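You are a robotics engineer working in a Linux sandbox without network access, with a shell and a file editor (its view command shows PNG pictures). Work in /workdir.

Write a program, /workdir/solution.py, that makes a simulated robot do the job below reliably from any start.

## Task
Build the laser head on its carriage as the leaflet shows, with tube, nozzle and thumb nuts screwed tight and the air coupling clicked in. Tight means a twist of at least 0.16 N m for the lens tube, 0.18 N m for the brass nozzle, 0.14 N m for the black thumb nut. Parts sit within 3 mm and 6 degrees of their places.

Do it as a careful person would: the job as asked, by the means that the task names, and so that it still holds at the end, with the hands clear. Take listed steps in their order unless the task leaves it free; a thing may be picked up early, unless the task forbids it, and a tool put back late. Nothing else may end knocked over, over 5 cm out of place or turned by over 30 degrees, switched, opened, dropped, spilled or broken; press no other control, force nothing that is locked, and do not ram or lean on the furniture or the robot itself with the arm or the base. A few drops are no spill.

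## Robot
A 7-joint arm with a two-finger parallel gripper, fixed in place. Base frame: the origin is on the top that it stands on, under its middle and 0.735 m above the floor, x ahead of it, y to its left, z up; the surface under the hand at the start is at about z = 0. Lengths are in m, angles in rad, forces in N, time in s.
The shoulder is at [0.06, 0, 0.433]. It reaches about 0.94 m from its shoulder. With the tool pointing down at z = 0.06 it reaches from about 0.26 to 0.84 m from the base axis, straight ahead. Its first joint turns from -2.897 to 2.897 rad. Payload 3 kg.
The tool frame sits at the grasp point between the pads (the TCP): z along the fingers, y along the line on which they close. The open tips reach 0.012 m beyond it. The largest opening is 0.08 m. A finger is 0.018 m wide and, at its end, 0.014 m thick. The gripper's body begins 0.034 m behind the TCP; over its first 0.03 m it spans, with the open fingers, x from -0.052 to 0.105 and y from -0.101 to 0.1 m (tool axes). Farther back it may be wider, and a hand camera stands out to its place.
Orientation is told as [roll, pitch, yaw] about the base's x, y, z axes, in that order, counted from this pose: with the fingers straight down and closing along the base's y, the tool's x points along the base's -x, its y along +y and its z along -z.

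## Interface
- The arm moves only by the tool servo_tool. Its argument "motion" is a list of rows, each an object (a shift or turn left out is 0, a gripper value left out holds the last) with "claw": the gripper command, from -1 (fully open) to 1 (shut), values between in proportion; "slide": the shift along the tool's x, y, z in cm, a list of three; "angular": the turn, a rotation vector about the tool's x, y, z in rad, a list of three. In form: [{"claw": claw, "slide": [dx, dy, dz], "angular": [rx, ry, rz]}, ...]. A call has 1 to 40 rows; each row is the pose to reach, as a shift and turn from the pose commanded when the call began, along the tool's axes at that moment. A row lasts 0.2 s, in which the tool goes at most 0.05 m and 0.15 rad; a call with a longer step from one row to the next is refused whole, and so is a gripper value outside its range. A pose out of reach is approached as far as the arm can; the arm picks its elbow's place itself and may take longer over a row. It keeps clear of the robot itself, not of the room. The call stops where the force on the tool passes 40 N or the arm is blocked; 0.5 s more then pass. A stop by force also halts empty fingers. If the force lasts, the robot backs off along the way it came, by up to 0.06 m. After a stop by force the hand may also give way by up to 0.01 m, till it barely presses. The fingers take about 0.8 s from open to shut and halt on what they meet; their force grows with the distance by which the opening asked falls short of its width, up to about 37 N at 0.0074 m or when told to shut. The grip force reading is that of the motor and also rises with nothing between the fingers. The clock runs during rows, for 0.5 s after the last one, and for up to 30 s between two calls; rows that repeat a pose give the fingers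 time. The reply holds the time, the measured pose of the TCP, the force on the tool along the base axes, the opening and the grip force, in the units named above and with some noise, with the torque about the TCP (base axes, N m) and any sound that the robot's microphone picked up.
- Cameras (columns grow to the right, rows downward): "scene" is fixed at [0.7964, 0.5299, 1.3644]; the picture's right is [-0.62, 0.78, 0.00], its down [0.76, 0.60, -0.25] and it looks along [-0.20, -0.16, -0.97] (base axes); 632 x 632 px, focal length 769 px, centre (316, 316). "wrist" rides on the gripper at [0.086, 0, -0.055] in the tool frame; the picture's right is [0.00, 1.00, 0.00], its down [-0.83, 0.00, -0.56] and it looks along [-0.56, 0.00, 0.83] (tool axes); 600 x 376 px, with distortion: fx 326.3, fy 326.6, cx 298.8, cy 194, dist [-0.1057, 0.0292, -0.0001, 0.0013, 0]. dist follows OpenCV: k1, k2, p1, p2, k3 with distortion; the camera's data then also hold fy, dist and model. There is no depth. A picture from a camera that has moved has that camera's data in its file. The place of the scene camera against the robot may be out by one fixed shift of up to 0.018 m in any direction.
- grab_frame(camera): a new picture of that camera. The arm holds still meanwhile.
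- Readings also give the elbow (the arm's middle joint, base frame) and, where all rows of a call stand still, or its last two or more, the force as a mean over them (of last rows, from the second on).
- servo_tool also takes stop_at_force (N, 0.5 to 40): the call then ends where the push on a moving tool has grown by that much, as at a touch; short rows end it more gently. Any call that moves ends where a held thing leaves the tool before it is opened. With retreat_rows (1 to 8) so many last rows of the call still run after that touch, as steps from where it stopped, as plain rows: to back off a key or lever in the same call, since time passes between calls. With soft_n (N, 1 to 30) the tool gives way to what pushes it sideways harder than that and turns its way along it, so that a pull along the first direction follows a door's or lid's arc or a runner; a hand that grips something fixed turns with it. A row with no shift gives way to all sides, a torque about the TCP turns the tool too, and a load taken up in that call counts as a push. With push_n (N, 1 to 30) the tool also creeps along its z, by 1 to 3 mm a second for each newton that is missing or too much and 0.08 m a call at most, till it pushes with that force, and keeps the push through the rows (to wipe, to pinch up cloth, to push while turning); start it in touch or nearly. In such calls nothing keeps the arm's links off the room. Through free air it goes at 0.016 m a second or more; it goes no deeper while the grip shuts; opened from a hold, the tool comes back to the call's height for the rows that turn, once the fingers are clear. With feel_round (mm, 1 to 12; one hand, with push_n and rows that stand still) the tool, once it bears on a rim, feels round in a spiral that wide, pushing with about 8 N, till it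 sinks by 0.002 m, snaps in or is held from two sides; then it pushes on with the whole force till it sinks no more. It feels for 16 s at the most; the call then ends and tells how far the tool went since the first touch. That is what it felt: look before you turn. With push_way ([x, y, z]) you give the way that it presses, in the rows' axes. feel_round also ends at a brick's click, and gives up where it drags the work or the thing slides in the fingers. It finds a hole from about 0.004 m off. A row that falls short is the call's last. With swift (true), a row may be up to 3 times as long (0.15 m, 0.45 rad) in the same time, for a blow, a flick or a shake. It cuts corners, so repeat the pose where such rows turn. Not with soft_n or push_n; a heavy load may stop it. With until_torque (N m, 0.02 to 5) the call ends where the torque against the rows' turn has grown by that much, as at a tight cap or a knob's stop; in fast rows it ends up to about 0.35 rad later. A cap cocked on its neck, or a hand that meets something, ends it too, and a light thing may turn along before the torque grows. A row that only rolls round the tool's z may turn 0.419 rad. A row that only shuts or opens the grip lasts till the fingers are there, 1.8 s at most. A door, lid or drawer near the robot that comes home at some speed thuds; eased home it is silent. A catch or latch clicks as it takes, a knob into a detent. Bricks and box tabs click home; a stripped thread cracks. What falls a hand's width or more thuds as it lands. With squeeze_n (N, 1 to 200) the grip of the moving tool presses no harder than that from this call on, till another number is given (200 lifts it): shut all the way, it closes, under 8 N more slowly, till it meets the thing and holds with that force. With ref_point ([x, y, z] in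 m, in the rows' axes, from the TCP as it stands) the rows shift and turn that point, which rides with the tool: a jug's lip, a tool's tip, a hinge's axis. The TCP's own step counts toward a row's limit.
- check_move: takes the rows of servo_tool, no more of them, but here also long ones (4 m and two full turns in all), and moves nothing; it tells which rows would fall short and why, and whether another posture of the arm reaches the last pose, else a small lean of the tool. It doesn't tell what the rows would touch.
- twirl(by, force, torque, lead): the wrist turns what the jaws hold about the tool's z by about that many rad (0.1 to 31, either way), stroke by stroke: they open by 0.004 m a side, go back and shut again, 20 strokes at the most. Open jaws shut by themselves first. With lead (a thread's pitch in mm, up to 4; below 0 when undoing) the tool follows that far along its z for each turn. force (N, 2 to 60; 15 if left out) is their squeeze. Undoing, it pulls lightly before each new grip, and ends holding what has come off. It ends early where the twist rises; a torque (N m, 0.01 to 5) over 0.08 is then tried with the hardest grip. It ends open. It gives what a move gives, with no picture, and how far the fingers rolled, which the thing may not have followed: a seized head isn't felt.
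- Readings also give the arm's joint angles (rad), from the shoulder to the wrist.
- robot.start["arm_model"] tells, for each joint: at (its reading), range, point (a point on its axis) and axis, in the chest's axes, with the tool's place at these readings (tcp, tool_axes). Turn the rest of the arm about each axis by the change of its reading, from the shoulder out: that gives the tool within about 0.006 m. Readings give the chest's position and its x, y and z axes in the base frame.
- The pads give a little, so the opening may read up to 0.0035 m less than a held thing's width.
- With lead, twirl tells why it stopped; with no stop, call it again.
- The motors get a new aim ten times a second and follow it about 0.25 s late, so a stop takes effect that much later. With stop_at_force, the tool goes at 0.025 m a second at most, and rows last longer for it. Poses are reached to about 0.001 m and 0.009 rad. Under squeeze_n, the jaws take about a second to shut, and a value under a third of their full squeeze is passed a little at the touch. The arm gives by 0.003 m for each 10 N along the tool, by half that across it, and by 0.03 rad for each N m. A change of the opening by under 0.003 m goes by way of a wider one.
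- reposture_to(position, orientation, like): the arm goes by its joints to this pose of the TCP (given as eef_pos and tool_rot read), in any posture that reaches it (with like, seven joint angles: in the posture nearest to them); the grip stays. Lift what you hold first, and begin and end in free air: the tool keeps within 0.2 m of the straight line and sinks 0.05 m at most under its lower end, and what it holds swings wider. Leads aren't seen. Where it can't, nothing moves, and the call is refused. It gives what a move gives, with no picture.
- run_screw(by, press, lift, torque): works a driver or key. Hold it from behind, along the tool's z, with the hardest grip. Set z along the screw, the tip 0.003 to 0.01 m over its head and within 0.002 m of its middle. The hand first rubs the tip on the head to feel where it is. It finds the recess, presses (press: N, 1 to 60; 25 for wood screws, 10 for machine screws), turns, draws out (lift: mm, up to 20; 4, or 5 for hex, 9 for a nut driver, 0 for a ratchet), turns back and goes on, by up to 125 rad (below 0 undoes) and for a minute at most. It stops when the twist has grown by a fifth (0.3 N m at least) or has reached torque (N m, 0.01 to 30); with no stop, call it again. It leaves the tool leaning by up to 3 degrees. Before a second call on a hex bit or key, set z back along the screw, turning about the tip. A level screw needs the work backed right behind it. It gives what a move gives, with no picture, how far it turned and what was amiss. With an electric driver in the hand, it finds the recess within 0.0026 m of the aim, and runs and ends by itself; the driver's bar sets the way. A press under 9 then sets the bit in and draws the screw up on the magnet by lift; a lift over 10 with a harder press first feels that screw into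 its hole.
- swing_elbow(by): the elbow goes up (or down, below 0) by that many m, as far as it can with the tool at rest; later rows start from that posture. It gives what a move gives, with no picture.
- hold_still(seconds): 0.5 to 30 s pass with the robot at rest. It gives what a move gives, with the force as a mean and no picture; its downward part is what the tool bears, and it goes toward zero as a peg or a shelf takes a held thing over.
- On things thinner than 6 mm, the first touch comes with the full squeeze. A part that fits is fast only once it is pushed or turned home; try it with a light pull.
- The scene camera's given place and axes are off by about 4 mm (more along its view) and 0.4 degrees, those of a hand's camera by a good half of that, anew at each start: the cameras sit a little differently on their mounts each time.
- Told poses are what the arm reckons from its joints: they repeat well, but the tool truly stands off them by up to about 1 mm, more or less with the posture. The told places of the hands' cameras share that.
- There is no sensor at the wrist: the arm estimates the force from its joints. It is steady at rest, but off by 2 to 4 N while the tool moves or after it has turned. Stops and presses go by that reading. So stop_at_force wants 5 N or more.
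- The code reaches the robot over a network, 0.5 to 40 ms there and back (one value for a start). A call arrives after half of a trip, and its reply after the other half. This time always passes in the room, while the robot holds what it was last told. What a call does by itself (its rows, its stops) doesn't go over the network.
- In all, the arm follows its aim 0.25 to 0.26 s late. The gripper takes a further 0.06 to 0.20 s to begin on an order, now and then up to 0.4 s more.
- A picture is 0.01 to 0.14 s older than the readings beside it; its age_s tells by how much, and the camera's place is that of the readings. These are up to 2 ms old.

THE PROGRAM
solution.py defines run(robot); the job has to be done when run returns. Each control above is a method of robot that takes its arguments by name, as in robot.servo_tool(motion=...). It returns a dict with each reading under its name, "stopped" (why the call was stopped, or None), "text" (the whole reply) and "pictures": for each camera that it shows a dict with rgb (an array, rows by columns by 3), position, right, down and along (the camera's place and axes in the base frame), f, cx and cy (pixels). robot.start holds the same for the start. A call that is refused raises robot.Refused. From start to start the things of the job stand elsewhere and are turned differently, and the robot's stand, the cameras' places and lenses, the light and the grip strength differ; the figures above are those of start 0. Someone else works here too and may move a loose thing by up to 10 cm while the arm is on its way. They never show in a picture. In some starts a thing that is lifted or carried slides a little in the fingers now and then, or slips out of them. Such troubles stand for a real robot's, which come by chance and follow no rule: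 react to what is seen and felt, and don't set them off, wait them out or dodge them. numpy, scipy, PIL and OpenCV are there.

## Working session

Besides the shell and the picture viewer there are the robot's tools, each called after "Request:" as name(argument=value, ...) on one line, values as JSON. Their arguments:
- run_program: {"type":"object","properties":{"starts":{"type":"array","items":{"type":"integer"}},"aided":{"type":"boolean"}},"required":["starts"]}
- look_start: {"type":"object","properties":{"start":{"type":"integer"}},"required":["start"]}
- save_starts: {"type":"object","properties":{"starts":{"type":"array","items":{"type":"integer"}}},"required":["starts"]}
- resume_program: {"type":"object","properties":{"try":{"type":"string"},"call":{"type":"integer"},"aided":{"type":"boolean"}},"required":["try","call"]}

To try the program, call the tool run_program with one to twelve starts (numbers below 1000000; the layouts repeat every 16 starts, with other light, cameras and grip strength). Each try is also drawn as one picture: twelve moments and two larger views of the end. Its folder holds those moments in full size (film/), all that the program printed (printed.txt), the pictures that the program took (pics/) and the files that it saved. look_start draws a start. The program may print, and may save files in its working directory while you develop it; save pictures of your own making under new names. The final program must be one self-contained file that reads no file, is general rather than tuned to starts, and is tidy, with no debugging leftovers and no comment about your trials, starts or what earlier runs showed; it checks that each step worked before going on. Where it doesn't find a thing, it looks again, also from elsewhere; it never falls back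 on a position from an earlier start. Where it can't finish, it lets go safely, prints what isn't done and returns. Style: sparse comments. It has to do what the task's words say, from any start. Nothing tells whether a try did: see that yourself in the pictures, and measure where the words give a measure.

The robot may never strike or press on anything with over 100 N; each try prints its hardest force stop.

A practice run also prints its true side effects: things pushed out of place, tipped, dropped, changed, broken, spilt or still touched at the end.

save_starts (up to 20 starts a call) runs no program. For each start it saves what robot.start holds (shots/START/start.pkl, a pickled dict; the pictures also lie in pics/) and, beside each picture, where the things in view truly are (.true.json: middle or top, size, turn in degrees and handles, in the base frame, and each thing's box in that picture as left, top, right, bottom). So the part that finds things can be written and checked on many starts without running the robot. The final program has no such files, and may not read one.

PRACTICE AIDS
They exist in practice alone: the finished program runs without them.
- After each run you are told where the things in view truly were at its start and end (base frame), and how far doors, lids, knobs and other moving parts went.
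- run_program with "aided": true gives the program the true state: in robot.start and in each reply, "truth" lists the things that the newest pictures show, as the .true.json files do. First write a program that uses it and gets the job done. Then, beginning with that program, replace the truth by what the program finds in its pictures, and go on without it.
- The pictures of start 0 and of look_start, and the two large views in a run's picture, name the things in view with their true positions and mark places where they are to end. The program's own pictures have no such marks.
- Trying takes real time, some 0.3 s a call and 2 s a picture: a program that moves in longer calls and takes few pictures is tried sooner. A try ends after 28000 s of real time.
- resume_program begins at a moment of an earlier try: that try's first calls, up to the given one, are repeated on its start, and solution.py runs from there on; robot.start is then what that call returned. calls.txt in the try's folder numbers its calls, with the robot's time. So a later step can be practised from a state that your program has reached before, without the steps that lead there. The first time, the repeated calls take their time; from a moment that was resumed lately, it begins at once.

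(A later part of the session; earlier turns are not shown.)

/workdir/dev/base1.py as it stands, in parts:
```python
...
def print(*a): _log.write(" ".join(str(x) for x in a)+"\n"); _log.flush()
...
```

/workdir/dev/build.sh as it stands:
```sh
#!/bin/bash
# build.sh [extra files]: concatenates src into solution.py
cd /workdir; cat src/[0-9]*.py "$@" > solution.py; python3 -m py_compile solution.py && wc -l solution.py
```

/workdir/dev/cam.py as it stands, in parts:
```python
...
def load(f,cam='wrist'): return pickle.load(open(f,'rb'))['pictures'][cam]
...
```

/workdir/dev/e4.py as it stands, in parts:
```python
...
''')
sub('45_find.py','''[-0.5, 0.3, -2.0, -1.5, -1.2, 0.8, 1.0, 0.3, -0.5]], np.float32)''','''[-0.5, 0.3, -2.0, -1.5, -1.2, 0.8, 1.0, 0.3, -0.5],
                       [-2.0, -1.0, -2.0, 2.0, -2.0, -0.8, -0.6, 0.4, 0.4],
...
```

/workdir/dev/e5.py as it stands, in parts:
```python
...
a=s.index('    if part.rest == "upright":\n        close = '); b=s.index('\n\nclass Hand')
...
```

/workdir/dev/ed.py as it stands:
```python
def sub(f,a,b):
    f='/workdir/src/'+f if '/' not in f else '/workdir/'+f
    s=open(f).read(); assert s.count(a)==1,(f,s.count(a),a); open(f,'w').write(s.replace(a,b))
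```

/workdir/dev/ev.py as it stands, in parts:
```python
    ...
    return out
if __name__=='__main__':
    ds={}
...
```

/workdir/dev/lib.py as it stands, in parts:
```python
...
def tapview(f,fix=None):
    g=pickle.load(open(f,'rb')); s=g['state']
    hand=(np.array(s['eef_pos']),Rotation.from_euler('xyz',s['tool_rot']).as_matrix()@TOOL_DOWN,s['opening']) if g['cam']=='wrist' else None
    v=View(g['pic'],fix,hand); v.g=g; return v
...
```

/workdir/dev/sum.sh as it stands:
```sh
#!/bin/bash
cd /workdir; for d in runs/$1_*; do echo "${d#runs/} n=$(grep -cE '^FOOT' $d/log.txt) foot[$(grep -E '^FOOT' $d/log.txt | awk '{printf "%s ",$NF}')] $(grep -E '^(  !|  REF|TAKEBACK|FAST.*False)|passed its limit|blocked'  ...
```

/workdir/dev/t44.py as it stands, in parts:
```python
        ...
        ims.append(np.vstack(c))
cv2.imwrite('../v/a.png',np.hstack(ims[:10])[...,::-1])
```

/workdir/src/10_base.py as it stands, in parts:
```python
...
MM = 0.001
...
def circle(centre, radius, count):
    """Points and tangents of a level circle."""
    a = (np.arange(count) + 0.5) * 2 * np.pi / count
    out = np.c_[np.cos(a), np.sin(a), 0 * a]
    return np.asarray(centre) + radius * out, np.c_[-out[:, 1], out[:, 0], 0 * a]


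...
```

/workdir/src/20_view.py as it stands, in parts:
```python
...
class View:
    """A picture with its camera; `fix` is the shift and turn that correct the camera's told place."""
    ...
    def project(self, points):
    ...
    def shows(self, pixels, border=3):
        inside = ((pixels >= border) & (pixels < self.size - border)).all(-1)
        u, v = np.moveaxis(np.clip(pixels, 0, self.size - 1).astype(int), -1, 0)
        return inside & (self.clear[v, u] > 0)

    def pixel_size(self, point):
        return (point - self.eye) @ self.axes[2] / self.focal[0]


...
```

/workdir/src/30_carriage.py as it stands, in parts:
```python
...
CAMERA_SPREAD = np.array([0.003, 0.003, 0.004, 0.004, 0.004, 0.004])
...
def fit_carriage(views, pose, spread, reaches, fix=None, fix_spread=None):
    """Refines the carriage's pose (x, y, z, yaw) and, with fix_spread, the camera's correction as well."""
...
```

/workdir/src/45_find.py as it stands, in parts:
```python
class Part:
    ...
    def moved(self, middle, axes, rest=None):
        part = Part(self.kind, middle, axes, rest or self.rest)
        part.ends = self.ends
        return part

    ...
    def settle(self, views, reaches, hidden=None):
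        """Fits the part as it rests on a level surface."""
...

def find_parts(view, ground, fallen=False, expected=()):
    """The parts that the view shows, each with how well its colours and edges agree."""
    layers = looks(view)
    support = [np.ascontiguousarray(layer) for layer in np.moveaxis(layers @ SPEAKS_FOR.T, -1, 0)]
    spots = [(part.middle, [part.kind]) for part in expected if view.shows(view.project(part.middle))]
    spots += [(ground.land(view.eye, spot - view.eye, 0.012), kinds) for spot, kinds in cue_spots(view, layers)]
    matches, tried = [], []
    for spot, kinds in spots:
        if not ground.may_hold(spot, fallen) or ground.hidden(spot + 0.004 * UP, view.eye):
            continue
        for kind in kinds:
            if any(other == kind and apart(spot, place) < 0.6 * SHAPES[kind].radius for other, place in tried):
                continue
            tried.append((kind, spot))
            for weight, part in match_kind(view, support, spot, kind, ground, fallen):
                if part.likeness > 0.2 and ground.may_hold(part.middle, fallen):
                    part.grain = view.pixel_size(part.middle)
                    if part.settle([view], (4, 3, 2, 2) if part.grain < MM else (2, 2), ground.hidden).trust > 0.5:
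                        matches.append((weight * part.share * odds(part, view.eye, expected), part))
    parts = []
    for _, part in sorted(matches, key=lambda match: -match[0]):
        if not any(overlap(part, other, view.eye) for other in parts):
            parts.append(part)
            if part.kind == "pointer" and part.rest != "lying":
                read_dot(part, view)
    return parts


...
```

```bash
cd /workdir/dev; python - <<'E'
from ed import sub
sub('45_find.py','''    spots = [(part.middle, [part.kind]) for part in expected if view.shows(view.project(part.middle))]
''','''    expected = [part for part in expected if view.shows(view.project(part.middle))]
    spots = [(part.middle, [part.kind]) for part in expected]
''')
sub('45_find.py','''    parts = []
    for _, part in sorted(matches''','''    matches += [(0, part) for part in found_by_edges(view, ground, expected)]
    parts = []
    for _, part in sorted(matches''')
sub('45_find.py','''def find_parts(view''','''def found_by_edges(view, ground, expected):
    """The expected parts whose outlines are still there, though glare may have washed out their colours."""
    for old in expected:
        part = old.moved(old.middle, old.axes)
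        part.grain, part.likeness = view.pixel_size(part.middle), 0.2
        if part.grain < 0.7 * MM and part.settle([view], (6, 4, 3, 2, 2), ground.hidden).share > 0.6:
            yield part


def find_parts(view''')
E
cat > t46.py <<'E'
import os; os.environ['OMP_NUM_THREADS']=os.environ['OPENBLAS_NUM_THREADS']='1'
from lib import *
import lib
orig=lib.lift_shade
for d in sorted(glob.glob('/workdir/runs/036_*')+glob.glob('/workdir/runs/029_*')):
    cal=pickle.load(open(d+'/cal.pkl','rb')); fs=[f for f in sorted(glob.glob(d+'/g*.pkl'))[:6] if pickle.load(open(f,'rb'))['cam']=='wrist'][:4]
    pose=np.r_[cal['ground'][0],cal['ground'][1]]; out=[]
    for f in (lambda l:l,orig):
        lib.lift_shade=f
        views=[tapview(x) for x in fs]
        x,sh=fit_carriage(views,pose,(0.01,0.01,0.0001,0.03),(3,2,2,2),cal['fix'],CAMERA_SPREAD); out.append((x,sh))
    print(d[14:],((out[1][0]-out[0][0])*1000).round(2)[[0,1,3,4,5,6]],np.round(out[0][1],2),np.round(out[1][1],2))
E
python t46.py; cat t40.py | cut -c1-170
```

```text
029_start49 [ 0.   -0.   -0.    0.01 -0.   -0.  ] [0.9  0.79 0.92 0.76] [0.9  0.78 0.92 0.76]
029_start50 [ 0.    0.    0.03 -0.01 -0.    0.  ] [0.94 0.9  0.83 0.88] [0.94 0.9  0.84 0.88]
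029_start51 [ 0.   -0.    0.02 -0.01  0.   -0.  ] [0.8  0.82 0.84 0.97] [0.8  0.83 0.84 0.97]
029_start52 [-0.    0.   -0.01  0.    0.    0.  ] [0.97 0.82 0.91 0.84] [0.97 0.83 0.91 0.84]
029_start55 [ 0.    0.    0.   -0.01  0.    0.  ] [0.79 0.9  0.91 0.84] [0.79 0.9  0.91 0.84]
029_start56 [ 0.   -0.    0.06  0.   -0.01  0.  ] [0.88 0.74 0.9  0.9 ] [0.88 0.74 0.9  0.9 ]
029_start58 [-0. -0.  0.  0. -0.  0.] [0.77 0.91 0.96 0.86] [0.77 0.91 0.96 0.86]
029_start64 [ 0.    0.    0.01  0.    0.   -0.  ] [0.97 0.89 0.88 0.96] [0.97 0.89 0.88 0.96]
036_start113 [-0.   -0.    0.06 -0.01  0.01  0.  ] [0.91 0.91 0.93 0.86] [0.91 0.91 0.94 0.86]
036_start130 [-0.  0. -0.  0. -0.  0.] [0.91 0.87 0.82 0.82] [0.91 0.86 0.82 0.81]
036_start205 [-0.   -0.01 -0.   -0.    0.   -0.  ] [0.92 0.92 0.96 0.92] [0.92 0.92 0.96 0.92]
036_start210 [-0. -0.  0.  0. -0. -0.] [0.97 0.86 0.8  0.88] [0.97 0.86 0.8  0.88]
036_start244 [-0.  0. -0. -0.  0. -0.] [0.87 0.94 0.88 0.91] [0.88 0.94 0.88 0.91]
036_start256 [ 0.01  0.    0.05 -0.    0.01 -0.  ] [0.95 0.91 0.86 0.94] [0.95 0.91 0.85 0.94]
036_start261 [-0.    0.    0.01  0.   -0.   -0.  ] [0.75 0.85 0.91 0.84] [0.75 0.85 0.91 0.84]
036_start63 [ 0.    0.    0.   -0.    0.02  0.  ] [0.93 0.82 0.86 0.86] [0.92 0.82 0.86 0.87]
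from lib import *
from multiprocessing import Pool
import json
def one(n):
    cv2.setNumThreads(1)
    st=pickle.load(open('/workdir/shots/%s/start.pkl'%n,'rb')); job=Job(Fake(st)); arm=job.arm
    scene=View(st['pictures']['scene']); pose,share=guess_carriage(scene); job.bench.add(scene)
    if pose is None: return n,'NO CARRIAGE'
    g=job.ground=Ground(pose,job.bench); notes=[]
    def move(goal,*a,**k):
        ok,q,_=arm.kin.solve([goal],0.0,[arm.state['joint angles']])
        notes.append('mv' if ok[0] else 'MV-UNREACH'); setq(goal,q[0]); return True
    def setq(p,q):
        arm.state=dict(arm.state,eef_pos=p.p.tolist(),tool_rot=Rotation.from_matrix(p.axes@TOOL_DOWN).as_euler('xyz').tolist()); arm.state['joint angles']=list(q); arm.re
    arm.move=move; job.leave_wall(); got=0; t0=time.time()
    twists=[-90,0,90,180][::1 if arm.kin.twist(arm.pose)<np.pi/4 else -1]
    for count,twist in enumerate(twists+[135,45,-45]):
        if got==4: break
        yaw=arm.kin.azimuth(pose[:3])+np.radians(twist)
        eye=(0.21 if count else 0.25)*CAMERA_WAY+(0,0.055*(-1)**count,0)
        goal=Pose(at_height(pose,0.035)-Pose(pose[:3],yaw).axes@(eye+CAMERA_AT),yaw)
        if job.room([goal],0.08)[0]<=0.02: notes.append('room%d'%twist); continue
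        try: s=job.route(goal,0.08); setq(goal,s[-1].posture); got+=1
        except Trouble: notes.append('noway%d'%twist)
    return n,round(share,2),pose[[0,1,3]].round(2).tolist(),g.leaflet_known,got,notes,st['eef_pos']
ns=sorted(int(x) for x in os.listdir('/workdir/shots') if int(sys.argv[1])<=int(x)<=int(sys.argv[2]))
with Pool(2) as P: R=P.map(one,ns,1)
print(len(R),'min share',min(r[1] for r in R))
ref={}
for r in R: ref.setdefault(r[0]%16,[]).append(r[2])
for r in R:
    m=np.array(ref[r[0]%16]); off=np.abs(np.r_[np.median(m[:,:2],0)-r[2][:2],np.median(wrap(m[:,2]-r[2][2]))*0.2]).max()
    if r[1]<0.7 or not r[3] or r[4]<4 or r[5] or off>0.03: print(r,round(off,3))
```

```bash
cd /workdir; dev/build.sh dev/dbg.py dev/main.py
```

```text
2092 solution.py
```

Request:
run_program(starts=[205,221,237], aided=true)

```text
start 205: the program ran to its end; ended at 1062 s after 309 calls; force stops 0; side effects: none; picture: runs/037_start205/film.png
truly, at the start (base frame, m): blue mirror slide middle [0.676, -0.455, 0.018], turned 102.0 degrees; red dot pointer middle [0.316, -0.433, 0.017], turned -164.0 degrees; mounted lens middle [0.719, -0.329, 0.008], turned -98.0 degrees; red seal ring middle [0.599, -0.447, 0.004], turned -166.0 degrees; steel spacer middle [0.287, -0.06, 0.005], turned -41.0 degrees; white guide wheel middle [0.369, -0.135, 0.006], turned 104.0 degrees; steel spacer middle [0.286, -0.234, 0.005], turned -22.0 degrees; white guide wheel middle [0.588, -0.326, 0.006], turned 123.0 degrees; air coupling middle [0.499, -0.214, 0.015], turned 107.0 degrees; lens tube middle [0.779, -0.258, 0.018], turned -180.0 degrees; brass nozzle middle [0.618, -0.508, 0.021], turned 44.0 degrees; black thumb nut middle [0.096, -0.158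, 0.007], turned -158.0 degrees; black thumb nut middle [0.458, 0.036, 0.007], turned -92.0 degrees
truly, at the end (base frame, m): blue mirror slide middle [0.413, -0.328, 0.06], turned 135.0 degrees; red dot pointer middle [0.342, -0.275, 0.059], turned -149.0 degrees; white guide wheel middle [0.451, -0.281, 0.05], turned 34.0 degrees; white guide wheel middle [0.398, -0.228, 0.05], turned 114.0 degrees; air coupling middle [0.36, -0.257, 0.065], turned 90.0 degrees; lens tube middle [0.382, -0.297, 0.078], turned -63.0 degrees; brass nozzle middle [0.382, -0.297, 0.11], turned 154.0 degrees; black thumb nut middle [0.397, -0.228, 0.062], turned 16.0 degrees; black thumb nut middle [0.451, -0.281, 0.062], turned -113.0 degrees; leaflet middle [0.158, -0.457, 0.133], turned 134.0 degrees; drilled block middle [0.177, -0.191, 0.008], turned 135.0 degrees

start 221: the program ran to its end; ended at 1137 s after 340 calls; force stops 0; side effects: none; picture: runs/037_start221/film.png
truly, at the start (base frame, m): blue mirror slide middle [0.676, -0.455, 0.018], turned 102.0 degrees; red dot pointer middle [0.316, -0.433, 0.017], turned -164.0 degrees; mounted lens middle [0.719, -0.329, 0.008], turned -98.0 degrees; red seal ring middle [0.599, -0.447, 0.004], turned -166.0 degrees; steel spacer middle [0.287, -0.06, 0.005], turned -41.0 degrees; white guide wheel middle [0.369, -0.135, 0.006], turned 104.0 degrees; steel spacer middle [0.286, -0.234, 0.005], turned -22.0 degrees; white guide wheel middle [0.588, -0.326, 0.006], turned 123.0 degrees; air coupling middle [0.499, -0.214, 0.015], turned 107.0 degrees; lens tube middle [0.779, -0.258, 0.018], turned -180.0 degrees; brass nozzle middle [0.618, -0.508, 0.021], turned 44.0 degrees; black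 thumb nut middle [0.096, -0.158, 0.007], turned -158.0 degrees; black thumb nut middle [0.458, 0.036, 0.007], turned -92.0 degrees; leaflet middle [0.158, -0.457, 0.133], turned 134.0 degrees; drilled block middle [0.177, -0.191, 0.008], turned 135.0 degrees
truly, at the end (base frame, m): blue mirror slide middle [0.413, -0.328, 0.06], turned 135.0 degrees; red dot pointer middle [0.342, -0.275, 0.059], turned -149.0 degrees; white guide wheel middle [0.451, -0.281, 0.05], turned 60.0 degrees; steel spacer middle [0.451, -0.281, 0.039], turned -18.0 degrees; white guide wheel middle [0.398, -0.228, 0.05], turned 115.0 degrees; air coupling middle [0.36, -0.257, 0.065], turned 91.0 degrees; lens tube middle [0.382, -0.297, 0.078], turned -68.0 degrees; brass nozzle middle [0.382, -0.297, 0.11], turned 125.0 degrees; black thumb nut middle [0.451, -0.281, 0.062], turned 12.0 degrees; black thumb nut middle [0.397, -0.228, 0.062], turned -1.0 degrees; leaflet middle [0.158, -0.457, 0.133], turned 134.0 degrees; drilled block middle [0.177, -0.191, 0.008], turned 135.0 degrees

start 237: the program ran to its end; ended at 1068 s after 312 calls; force stops 0; side effects: none; picture: runs/037_start237/film.png
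truly, at the start (base frame, m): blue mirror slide middle [0.676, -0.455, 0.018], turned 102.0 degrees; red dot pointer middle [0.316, -0.433, 0.017], turned -164.0 degrees; mounted lens middle [0.719, -0.329, 0.008], turned -98.0 degrees; red seal ring middle [0.599, -0.447, 0.004], turned -166.0 degrees; steel spacer middle [0.287, -0.06, 0.005], turned -41.0 degrees; white guide wheel middle [0.369, -0.135, 0.006], turned 104.0 degrees; steel spacer middle [0.286, -0.234, 0.005], turned -22.0 degrees; white guide wheel middle [0.588, -0.326, 0.006], turned 123.0 degrees; air coupling middle [0.499, -0.214, 0.015], turned 107.0 degrees; lens tube middle [0.779, -0.258, 0.018], turned -180.0 degrees; brass nozzle middle [0.618, -0.508, 0.021], turned 44.0 degrees; black thumb nut middle [0.096, -0.158, 0.007], turned -158.0 degrees; black thumb nut middle [0.458, 0.036, 0.007], turned -92.0 degrees
truly, at the end (base frame, m): blue mirror slide middle [0.413, -0.328, 0.06], turned 135.0 degrees; red dot pointer middle [0.341, -0.275, 0.059], turned -149.0 degrees; white guide wheel middle [0.451, -0.281, 0.05], turned 47.0 degrees; white guide wheel middle [0.397, -0.227, 0.05], turned 81.0 degrees; air coupling middle [0.36, -0.257, 0.065], turned 91.0 degrees; lens tube middle [0.382, -0.297, 0.078], turned -63.0 degrees; brass nozzle middle [0.382, -0.297, 0.11], turned -133.0 degrees; black thumb nut middle [0.397, -0.228, 0.062], turned 2.0 degrees; black thumb nut middle [0.451, -0.281, 0.062], turned -113.0 degrees; leaflet middle [0.158, -0.457, 0.133], turned 134.0 degrees
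```

```bash
cd /workdir; dev/sum.sh 037; cd dev; timeout 500 python t40.py 200 279; cd ..; dev/build.sh; cp -r src bak/src_0005; cp solution.py bak/clean_0005.py; python -m pyflakes solution.py 2>&1 | head; awk 'length>120' solution.py | wc -l; grep -nE "TUNE|environ|open\(|pickle" solution.py
```

```text
037_start205 n=13 foot[0.1 0.3 -0.3 -0.4 0.4 0.3 0.5 0.4 -0.0 0.4 0.3 0.4 0.1 ]  puts=2  call 18
037_start221 n=13 foot[0.4 0.3 -0.2 0.0 0.7 0.5 0.4 0.4 0.4 0.4 0.5 0.6 0.2 ]  puts=2  call 22
037_start237 n=13 foot[0.5 0.5 -0.1 0.1 0.8 0.7 0.6 0.3 0.5 0.7 0.9 0.8 0.3 ]  puts=2  call 15
80 min share 0.53
(205, 0.86, [0.4, -0.28, 2.35], False, 4, [], [0.4713, 0.115, 0.3135]) 0.002
(209, 0.78, [0.47, 0.22, 0.0], False, 4, [], [0.2746, 0.4, 0.3573]) 0.01
(210, 0.94, [0.28, 0.48, 3.93], True, 4, ['mv', 'mv'], [0.6338, 0.2232, 0.2654]) 0.01
(212, 0.97, [0.48, 0.19, 3.15], True, 4, ['mv', 'mv'], [0.4778, -0.1181, 0.2999]) 0.002
(217, 0.96, [0.38, 0.31, 3.92], True, 4, ['mv', 'mv'], [0.4851, 0.0092, 0.304]) 0.01
(222, 0.93, [0.53, 0.14, 3.15], True, 4, ['mv', 'mv'], [0.4486, -0.1344, 0.3732]) 0.002
(240, 0.88, [0.48, 0.13, 3.14], True, 4, ['mv', 'mv'], [0.4648, -0.1383, 0.2957]) 0.0
(244, 0.53, [0.48, 0.19, 3.13], False, 4, [], [0.424, 0.3089, 0.3422]) 0.002
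(253, 0.79, [0.4, -0.28, 2.36], False, 4, [], [0.4407, -0.2027, 0.349]) 0.0
(256, 0.6, [0.47, 0.14, 3.13], True, 4, [], [0.4489, 0.3343, 0.3362]) 0.01
(258, 0.95, [0.28, 0.47, 3.93], True, 4, ['mv', 'mv'], [0.4708, 0.2351, 0.3002]) 0.0
(261, 0.8, [0.4, 0.31, 6.27], True, 4, [], [0.4254, 0.3645, 0.3502]) 0.03
(265, 0.87, [0.38, 0.29, 3.92], True, 4, ['mv', 'mv'], [0.4808, 0.0652, 0.2712]) 0.01
(274, 0.92, [0.28, 0.48, 3.93], True, 4, ['mv', 'mv'], [0.4521, 0.3305, 0.3129]) 0.01
2013 solution.py
python3.13: No module named pyflakes
0
```

Request:
run_program(starts=[1000,1001,1002,1003,1004,1005])

```text
start 1000: the program ran to its end; ended at 988 s after 309 calls; force stops 0; side effects: none; picture: runs/038_start1000/film.png
truly, at the start (base frame, m): blue mirror slide middle [0.65, 0.282, 0.018], turned -20.0 degrees; red dot pointer middle [0.558, 0.002, 0.017], turned 108.0 degrees; mounted lens middle [0.763, 0.313, 0.008], turned -30.0 degrees; red seal ring middle [0.502, 0.318, 0.004], turned 68.0 degrees; steel spacer middle [0.544, 0.042, 0.005], turned -173.0 degrees; white guide wheel middle [0.661, 0.033, 0.006], turned 177.0 degrees; steel spacer middle [0.391, -0.089, 0.005], turned 102.0 degrees; white guide wheel middle [0.422, 0.207, 0.006], turned 122.0 degrees; air coupling middle [0.697, 0.268, 0.015], turned -119.0 degrees; lens tube middle [0.509, 0.212, 0.018], turned 168.0 degrees; brass nozzle middle [0.737, 0.395, 0.021], turned 111.0 degrees; black thumb nut middle [0.319, 0.088, 0.007], turned -3.0 degrees; black thumb nut middle [0.47, 0.152, 0.007], turned -171.0 degrees
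truly, at the end (base frame, m): blue mirror slide middle [0.646, 0.166, 0.06], turned -135.0 degrees; red dot pointer middle [0.593, 0.094, 0.059], turned 121.0 degrees; white guide wheel middle [0.546, 0.15, 0.05], turned 175.0 degrees; white guide wheel middle [0.6, 0.204, 0.05], turned 120.0 degrees; air coupling middle [0.575, 0.112, 0.065], turned -136.0 degrees; lens tube middle [0.615, 0.134, 0.078], turned 13.0 degrees; brass nozzle middle [0.615, 0.134, 0.11], turned 154.0 degrees; black thumb nut middle [0.6, 0.204, 0.062], turned -160.0 degrees; black thumb nut middle [0.546, 0.15, 0.062], turned -29.0 degrees; leaflet middle [0.782, -0.052, 0.133], turned -135.0 degrees; drilled block middle [0.509, -0.071, 0.008], turned -135.0 degrees

start 1001: the program ran to its end; ended at 720 s after 311 calls; force stops 0; side effects: none; picture: runs/038_start1001/film.png
truly, at the start (base frame, m): blue mirror slide middle [0.49, 0.593, 0.018], turned -31.0 degrees; red dot pointer middle [0.454, 0.241, 0.017], turned -132.0 degrees; mounted lens middle [0.599, 0.526, 0.008], turned -92.0 degrees; red seal ring middle [0.585, 0.33, 0.004], turned -11.0 degrees; steel spacer middle [0.2, 0.101, 0.005], turned -36.0 degrees; white guide wheel middle [0.278, 0.234, 0.006], turned -121.0 degrees; steel spacer middle [0.345, -0.06, 0.005], turned 142.0 degrees; white guide wheel middle [0.212, 0.388, 0.006], turned -57.0 degrees; air coupling middle [0.54, 0.37, 0.015], turned -45.0 degrees; lens tube middle [0.359, 0.472, 0.018], turned 125.0 degrees; brass nozzle middle [0.444, 0.442, 0.021], turned 9.0 degrees; black thumb nut middle [0.115, 0.396, 0.007], turned -115.0 degrees; black thumb nut middle [0.333, 0.387, 0.007], turned -147.0 degrees
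truly, at the end (base frame, m): blue mirror slide middle [0.49, 0.593, 0.018], turned -31.0 degrees; red dot pointer middle [0.454, 0.241, 0.017], turned -132.0 degrees; mounted lens middle [0.599, 0.526, 0.008], turned -92.0 degrees; red seal ring middle [0.585, 0.33, 0.004], turned -11.0 degrees; steel spacer middle [0.388, 0.345, 0.039], turned -20.0 degrees; white guide wheel middle [0.278, 0.234, 0.006], turned -121.0 degrees; steel spacer middle [0.345, -0.06, 0.005], turned 142.0 degrees; white guide wheel middle [0.212, 0.388, 0.006], turned -57.0 degrees; air coupling middle [0.54, 0.37, 0.015], turned -45.0 degrees; lens tube middle [0.359, 0.472, 0.018], turned 125.0 degrees; brass nozzle middle [0.444, 0.442, 0.021], turned 9.0 degrees; black thumb nut middle [0.115, 0.396, 0.007], turned -115.0 degrees; black thumb nut middle [0.333, 0.387, 0.007], turned -147.0 degrees; drilled block middle [0.297, 0.071, 0.008], turned -135.0 degrees; leaflet middle [0.555, 0.084, 0.133], turned -134.0 degrees
Stopped: the spacer could not be picked up. Not fitted: right spacer, left wheel, right wheel, left thumb nut, right thumb nut, air coupling, pointer, mirror slide, lens tube, lens, seal ring, nozzle.

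start 1002: the program ran to its end; ended at 1148 s after 356 calls; force stops 0; side effects: none; picture: runs/038_start1002/film.png
truly, at the start (base frame, m): blue mirror slide middle [0.481, 0.682, 0.018], turned 21.0 degrees; red dot pointer middle [0.292, 0.372, 0.017], turned 68.0 degrees; mounted lens middle [0.271, 0.74, 0.008], turned -120.0 degrees; red seal ring middle [0.133, 0.735, 0.004], turned -91.0 degrees; steel spacer middle [0.214, 0.127, 0.005], turned 100.0 degrees; white guide wheel middle [0.219, 0.324, 0.006], turned 7.0 degrees; steel spacer middle [0.075, 0.397, 0.005], turned -129.0 degrees; white guide wheel middle [0.08, 0.492, 0.006], turned 177.0 degrees; air coupling middle [0.212, 0.52, 0.015], turned -168.0 degrees; lens tube middle [0.186, 0.558, 0.018], turned 59.0 degrees; brass nozzle middle [0.421, 0.588, 0.021], turned -179.0 degrees; black thumb nut middle [0.222, 0.437, 0.007], turned 138.0 degrees; black thumb nut middle [0.285, 0.236, 0.007], turned -174.0 degrees; drilled block middle [0.41, 0.31, 0.008], turned -90.0 degrees; leaflet middle [0.57, 0.421, 0.133], turned -94.0 degrees
truly, at the end (base frame, m): blue mirror slide middle [0.34, 0.574, 0.06], turned -90.0 degrees; red dot pointer middle [0.353, 0.486, 0.059], turned 76.0 degrees; white guide wheel middle [0.28, 0.568, 0.05], turned 1.0 degrees; white guide wheel middle [0.28, 0.492, 0.05], turned 160.0 degrees; air coupling middle [0.327, 0.486, 0.065], turned 15.0 degrees; lens tube middle [0.34, 0.53, 0.078], turned -96.0 degrees; brass nozzle middle [0.34, 0.53, 0.11], turned -8.0 degrees; black thumb nut middle [0.28, 0.568, 0.062], turned 137.0 degrees; black thumb nut middle [0.28, 0.492, 0.062], turned 48.0 degrees; leaflet middle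 [0.57, 0.421, 0.133], turned -94.0 degrees; drilled block middle [0.41, 0.31, 0.008], turned -90.0 degrees

start 1003: the program ran to its end; ended at 999 s after 310 calls; force stops 0; side effects: none; picture: runs/038_start1003/film.png
truly, at the start (base frame, m): blue mirror slide middle [0.62, 0.473, 0.018], turned -53.0 degrees; red dot pointer middle [0.181, -0.043, 0.017], turned 70.0 degrees; mounted lens middle [0.495, 0.405, 0.008], turned 49.0 degrees; red seal ring middle [0.592, 0.515, 0.004], turned -44.0 degrees; steel spacer middle [0.172, 0.142, 0.005], turned 21.0 degrees; white guide wheel middle [0.297, 0.211, 0.006], turned 19.0 degrees; steel spacer middle [0.226, 0.367, 0.005], turned -68.0 degrees; white guide wheel middle [0.339, 0.318, 0.006], turned -23.0 degrees; air coupling middle [0.489, 0.08, 0.015], turned -44.0 degrees; lens tube middle [0.59, 0.186, 0.018], turned 128.0 degrees; brass nozzle middle [0.365, 0.41, 0.021], turned 166.0 degrees; black thumb nut middle [0.414, 0.095, 0.007], turned 84.0 degrees; black thumb nut middle [0.253, 0.163, 0.007], turned 33.0 degrees
truly, at the end (base frame, m): blue mirror slide middle [0.505, 0.237, 0.06], turned -135.0 degrees; red dot pointer middle [0.452, 0.165, 0.059], turned 69.0 degrees; white guide wheel middle [0.458, 0.275, 0.05], turned 14.0 degrees; white guide wheel middle [0.405, 0.221, 0.05], turned -40.0 degrees; air coupling middle [0.433, 0.183, 0.065], turned -26.0 degrees; lens tube middle [0.474, 0.205, 0.078], turned -160.0 degrees; brass nozzle middle [0.474, 0.205, 0.11], turned -156.0 degrees; black thumb nut middle [0.458, 0.275, 0.062], turned -178.0 degrees; black thumb nut middle [0.404, 0.221, 0.062], turned -122.0 degrees; leaflet middle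 [0.609, -0.024, 0.133], turned -133.0 degrees; drilled block middle [0.368, 0.0, 0.008], turned -135.0 degrees

start 1004: the program ran to its end; ended at 971 s after 354 calls; force stops 1, the hardest at 40 N; side effects: none; picture: runs/038_start1004/film.png
truly, at the start (base frame, m): blue mirror slide middle [0.677, 0.273, 0.018], turned -9.0 degrees; red dot pointer middle [0.401, 0.072, 0.017], turned 113.0 degrees; mounted lens middle [0.592, 0.161, 0.008], turned -19.0 degrees; red seal ring middle [0.721, 0.131, 0.004], turned -68.0 degrees; steel spacer middle [0.576, 0.243, 0.005], turned -168.0 degrees; white guide wheel middle [0.164, 0.054, 0.006], turned 85.0 degrees; steel spacer middle [0.563, 0.29, 0.005], turned 179.0 degrees; white guide wheel middle [0.398, 0.291, 0.006], turned 72.0 degrees; air coupling middle [0.249, 0.195, 0.015], turned 87.0 degrees; lens tube middle [0.462, 0.066, 0.018], turned 100.0 degrees; brass nozzle middle [0.364, 0.206, 0.021], turned 102.0 degrees; black thumb nut middle [0.204, 0.253, 0.007], turned -6.0 degrees; black thumb nut middle [0.366, 0.133, 0.007], turned -17.0 degrees; drilled block middle [0.26, 0.09, 0.008], turned 180.0 degrees; leaflet middle [0.477, -0.091, 0.133], turned 174.0 degrees
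truly, at the end (base frame, m): blue mirror slide middle [0.677, 0.273, 0.018], turned -9.0 degrees; red dot pointer middle [0.401, 0.072, 0.017], turned 113.0 degrees; mounted lens middle [0.592, 0.161, 0.008], turned -19.0 degrees; red seal ring middle [0.721, 0.131, 0.004], turned -68.0 degrees; steel spacer middle [0.518, 0.22, 0.039], turned -168.0 degrees; white guide wheel middle [0.071, 0.087, 0.006], turned 86.0 degrees; steel spacer middle [0.442, 0.22, 0.039], turned 175.0 degrees; white guide wheel middle [0.518, 0.22, 0.05], turned 56.0 degrees; air coupling middle [0.249, 0.195, 0.015], turned 87.0 degrees; lens tube middle [0.462, 0.066, 0.018], turned 100.0 degrees; brass nozzle middle [0.364, 0.206, 0.021], turned 102.0 degrees; black thumb nut middle [0.204, 0.253, 0.007], turned -6.0 degrees; black thumb nut middle [0.366, 0.133, 0.007], turned -17.0 degrees; leaflet middle [0.477, -0.091, 0.133], turned 174.0 degrees; drilled block middle [0.26, 0.09, 0.008], turned 180.0 degrees
Stopped: the wheel could not be picked up. Not fitted: right wheel, left thumb nut, right thumb nut, air coupling, pointer, mirror slide, lens tube, lens, seal ring, nozzle.

start 1005: the program ran to its end; ended at 1053 s after 308 calls; force stops 0; side effects: none; picture: runs/038_start1005/film.png
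truly, at the start (base frame, m): blue mirror slide middle [0.676, -0.455, 0.018], turned 102.0 degrees; red dot pointer middle [0.316, -0.433, 0.017], turned -164.0 degrees; mounted lens middle [0.719, -0.329, 0.008], turned -98.0 degrees; red seal ring middle [0.599, -0.447, 0.004], turned -166.0 degrees; steel spacer middle [0.287, -0.06, 0.005], turned -41.0 degrees; white guide wheel middle [0.369, -0.135, 0.006], turned 104.0 degrees; steel spacer middle [0.286, -0.234, 0.005], turned -22.0 degrees; white guide wheel middle [0.588, -0.326, 0.006], turned 123.0 degrees; air coupling middle [0.499, -0.214, 0.015], turned 107.0 degrees; lens tube middle [0.779, -0.258, 0.018], turned -180.0 degrees; brass nozzle middle [0.618, -0.508, 0.021], turned 44.0 degrees; black thumb nut middle [0.096, -0.158, 0.007], turned -158.0 degrees; black thumb nut middle [0.458, 0.036, 0.007], turned -92.0 degrees
truly, at the end (base frame, m): blue mirror slide middle [0.413, -0.328, 0.06], turned 134.0 degrees; red dot pointer middle [0.342, -0.275, 0.059], turned -152.0 degrees; white guide wheel middle [0.451, -0.281, 0.05], turned 24.0 degrees; white guide wheel middle [0.398, -0.228, 0.05], turned 114.0 degrees; air coupling middle [0.36, -0.257, 0.065], turned 90.0 degrees; lens tube middle [0.382, -0.297, 0.078], turned -64.0 degrees; brass nozzle middle [0.382, -0.297, 0.11], turned 154.0 degrees; black thumb nut middle [0.397, -0.228, 0.062], turned 17.0 degrees; black thumb nut middle [0.451, -0.281, 0.062], turned -114.0 degrees; leaflet middle [0.158, -0.457, 0.133], turned 134.0 degrees; drilled block middle [0.177, -0.191, 0.008], turned 135.0 degrees
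```

```bash
cd /workdir; ls runs/038_start1001 runs/038_start1001/pics | head -20; wc -l runs/038_start100[14]/calls.txt; sed -n 1,130p runs/038_start1001/calls.txt | cut -c1-150 | awk '{printf "%s | ",$0} NR%3==0{print ""}' | cut -c1-330 | tail -32
```

```text
runs/038_start1001:
calls.txt
film
film.png
pics
printed.txt
solution.py

runs/038_start1001/pics:
000_scene.json
000_scene.png
000_wrist.json
000_wrist.png
002_wrist.json
002_wrist.png
006_wrist.json
006_wrist.png
008_wrist.json
008_wrist.png
011_wrist.json
  302 runs/038_start1001/calls.txt
  354 runs/038_start1004/calls.txt
  656 total
37 85.9 s servo_tool | 38 87.2 s servo_tool | 39 88.7 s servo_tool | 
40 90.8 s reposture_to | 41 90.8 s grab_frame | 42 93.1 s servo_tool | 
43 97.9 s servo_tool | 44 98.9 s servo_tool | 45 100.4 s servo_tool | 
46 101.5 s servo_tool | 47 102.3 s servo_tool | 48 104.8 s servo_tool | 
49 106.6 s servo_tool | 50 108.1 s servo_tool | 51 111.5 s servo_tool | 
52 112.5 s servo_tool | 53 114.7 s reposture_to | 54 116.0 s reposture_to | 
55 117.0 s reposture_to | 56 118.2 s reposture_to | 57 119.8 s reposture_to | 
58 122.0 s reposture_to | 59 123.5 s reposture_to | 60 124.9 s servo_tool | 
61 124.9 s grab_frame | 62 128.9 s servo_tool | 63 131.2 s servo_tool | 
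64 132.0 s servo_tool | 65 133.3 s servo_tool | 66 134.6 s servo_tool | 
67 135.4 s reposture_to | 68 136.2 s servo_tool | 69 136.2 s grab_frame | 
70 140.7 s servo_tool | 71 141.8 s servo_tool | 72 146.2 s reposture_to | 
73 146.2 s grab_frame | 74 149.5 s servo_tool | 75 153.2 s reposture_to | 
76 154.3 s servo_tool | 77 156.2 s reposture_to | 78 161.8 s servo_tool | 
79 162.8 s reposture_to | 80 164.0 s reposture_to | 81 165.8 s reposture_to | 
82 167.2 s reposture_to | 83 168.4 s reposture_to | 84 169.8 s reposture_to | 
85 171.1 s reposture_to | 86 172.2 s reposture_to | 87 177.8 s reposture_to | 
88 179.4 s reposture_to | 89 181.1 s reposture_to | 90 182.3 s reposture_to | 
91 184.1 s reposture_to | 92 186.1 s reposture_to | 93 203.1 s servo_tool | 
94 205.6 s reposture_to | 95 206.7 s reposture_to | 96 210.3 s reposture_to | 
97 211.8 s reposture_to | 98 213.4 s reposture_to | 99 214.4 s servo_tool | 
100 216.4 s servo_tool | 101 219.9 s reposture_to | 102 220.6 s servo_tool | 
103 220.7 s grab_frame | 104 228.1 s servo_tool | 105 231.6 s reposture_to | 
106 233.4 s servo_tool | 107 235.9 s servo_tool | 108 239.0 s reposture_to | 
109 243.1 s servo_tool | 110 243.1 s grab_frame | 111 250.4 s servo_tool | 
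112 254.4 s reposture_to | 113 255.1 s servo_tool | 114 255.1 s grab_frame | 
115 265.3 s servo_tool | 116 269.8 s reposture_to | 117 270.9 s reposture_to | 
118 270.9 s grab_frame | 119 282.1 s reposture_to | 120 282.1 s grab_frame | 
121 290.0 s servo_tool | 122 291.0 s reposture_to | 123 296.4 s reposture_to | 
124 297.7 s servo_tool | 125 297.8 s grab_frame | 126 303.1 s servo_tool | 
127 305.4 s servo_tool | 128 306.6 s reposture_to | 129 308.0 s reposture_to | 
130 311.1 s reposture_to | 
```

View /workdir/runs/038_start1001/film.png

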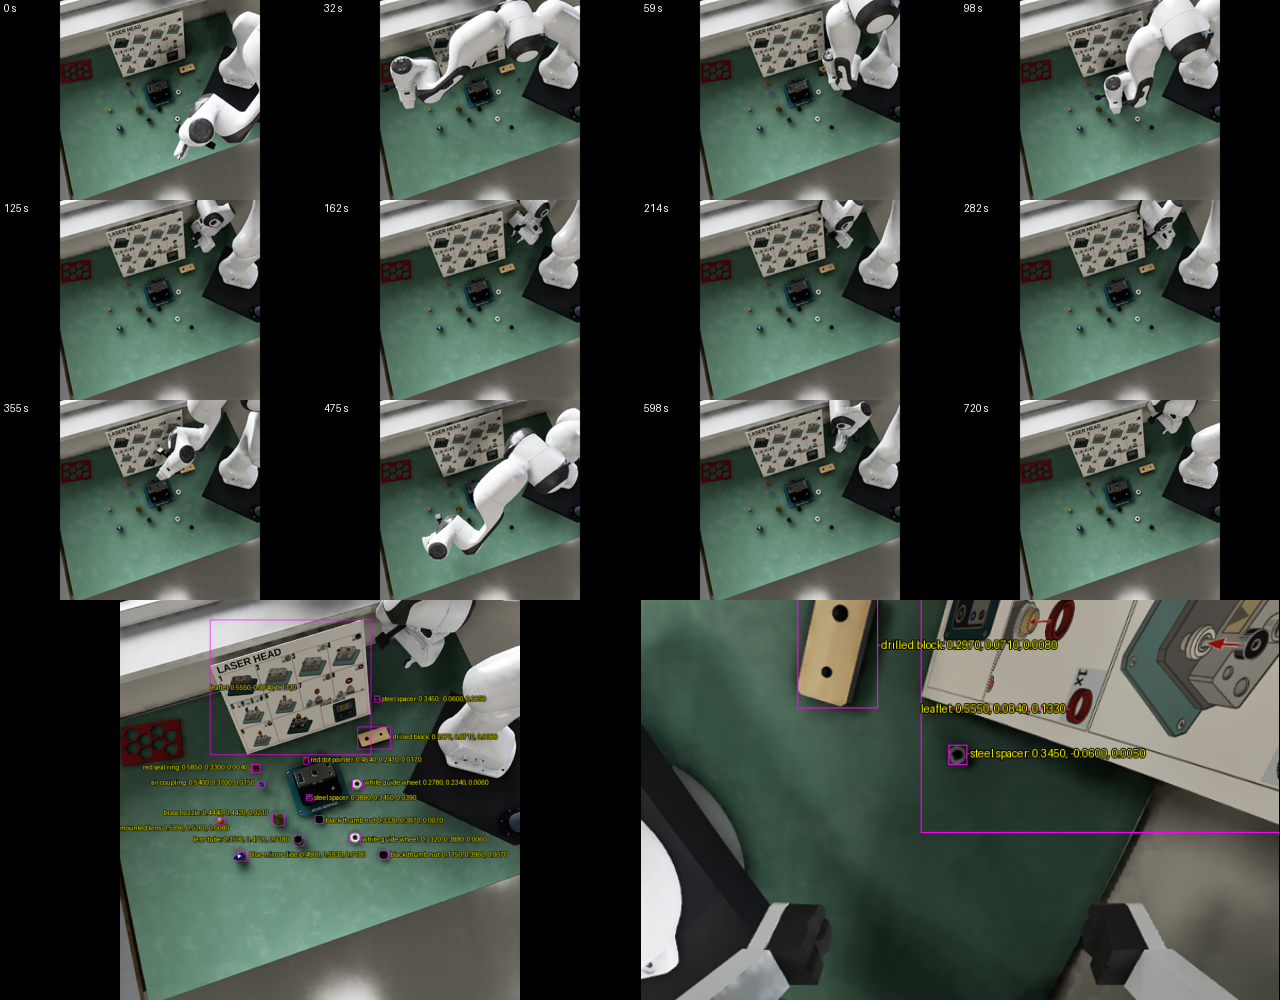

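View /workdir/runs/038_start1004/film.png

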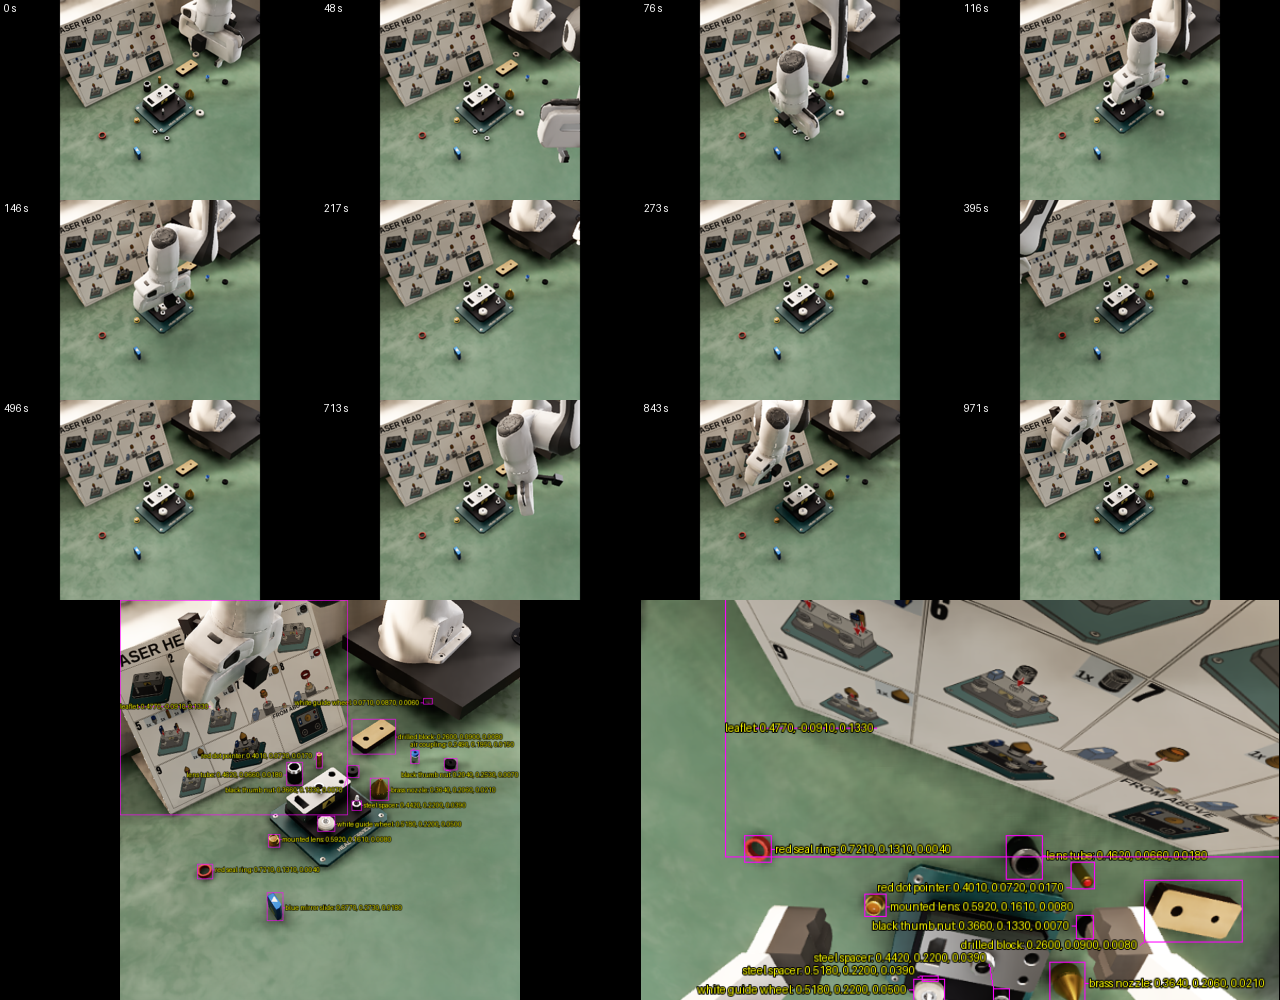

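```bash
cd /workdir/dev; cat ../runs/038_start1001/pics/061_wrist.json | tr -d ' \n' | cut -c1-500; echo; cat > t47.py <<'E'
from lib import *
def picview(f,fix=None):
    j=json.load(open(f[:-4]+'.json')); j['rgb']=cv2.imread(f)[...,::-1].copy(); return View(j,fix)
if __name__=='__main__':
    d=sys.argv[1]; lo,hi=int(sys.argv[2]),int(sys.argv[3]); pts=[np.array(eval(a)) for a in sys.argv[4:]]; ims=[]
    for f in sorted(glob.glob('/workdir/runs/'+d+'/pics/*wrist.png')):
        n=int(os.path.basename(f)[:3])
        if not lo<=n<=hi: continue
        v=picview(f); im=v.rgb.copy()
        if not any(v.shows(v.project(p)) and v.pixel_size(p)>0 for p in pts): continue
        for p in pts: cv2.circle(im,tuple(v.project(p).astype(int).tolist()),30,(255,255,0),1)
        cv2.putText(im,str(n),(5,25),0,0.9,(255,255,0),2); ims.append(cv2.resize(im,(400,250),interpolation=cv2.INTER_AREA))
    ims=ims[:12]
    while len(ims)%3: ims.append(ims[0]*0)
    cv2.imwrite('../v/a.png',np.vstack([np.hstack(ims[i:i+3]) for i in range(0,len(ims),3)])[...,::-1])
E
python t47.py 038_start1001 0 150 "(0.345,-0.06,0.005)"; cp ../v/a.png ../v/b.png; python t47.py 038_start1004 0 200 "(0.164,0.054,0.006)" "(0.071,0.087,0.006)"
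```

```text
cat: ../runs/038_start1001/pics/061_wrist.json: No such file or directory
```

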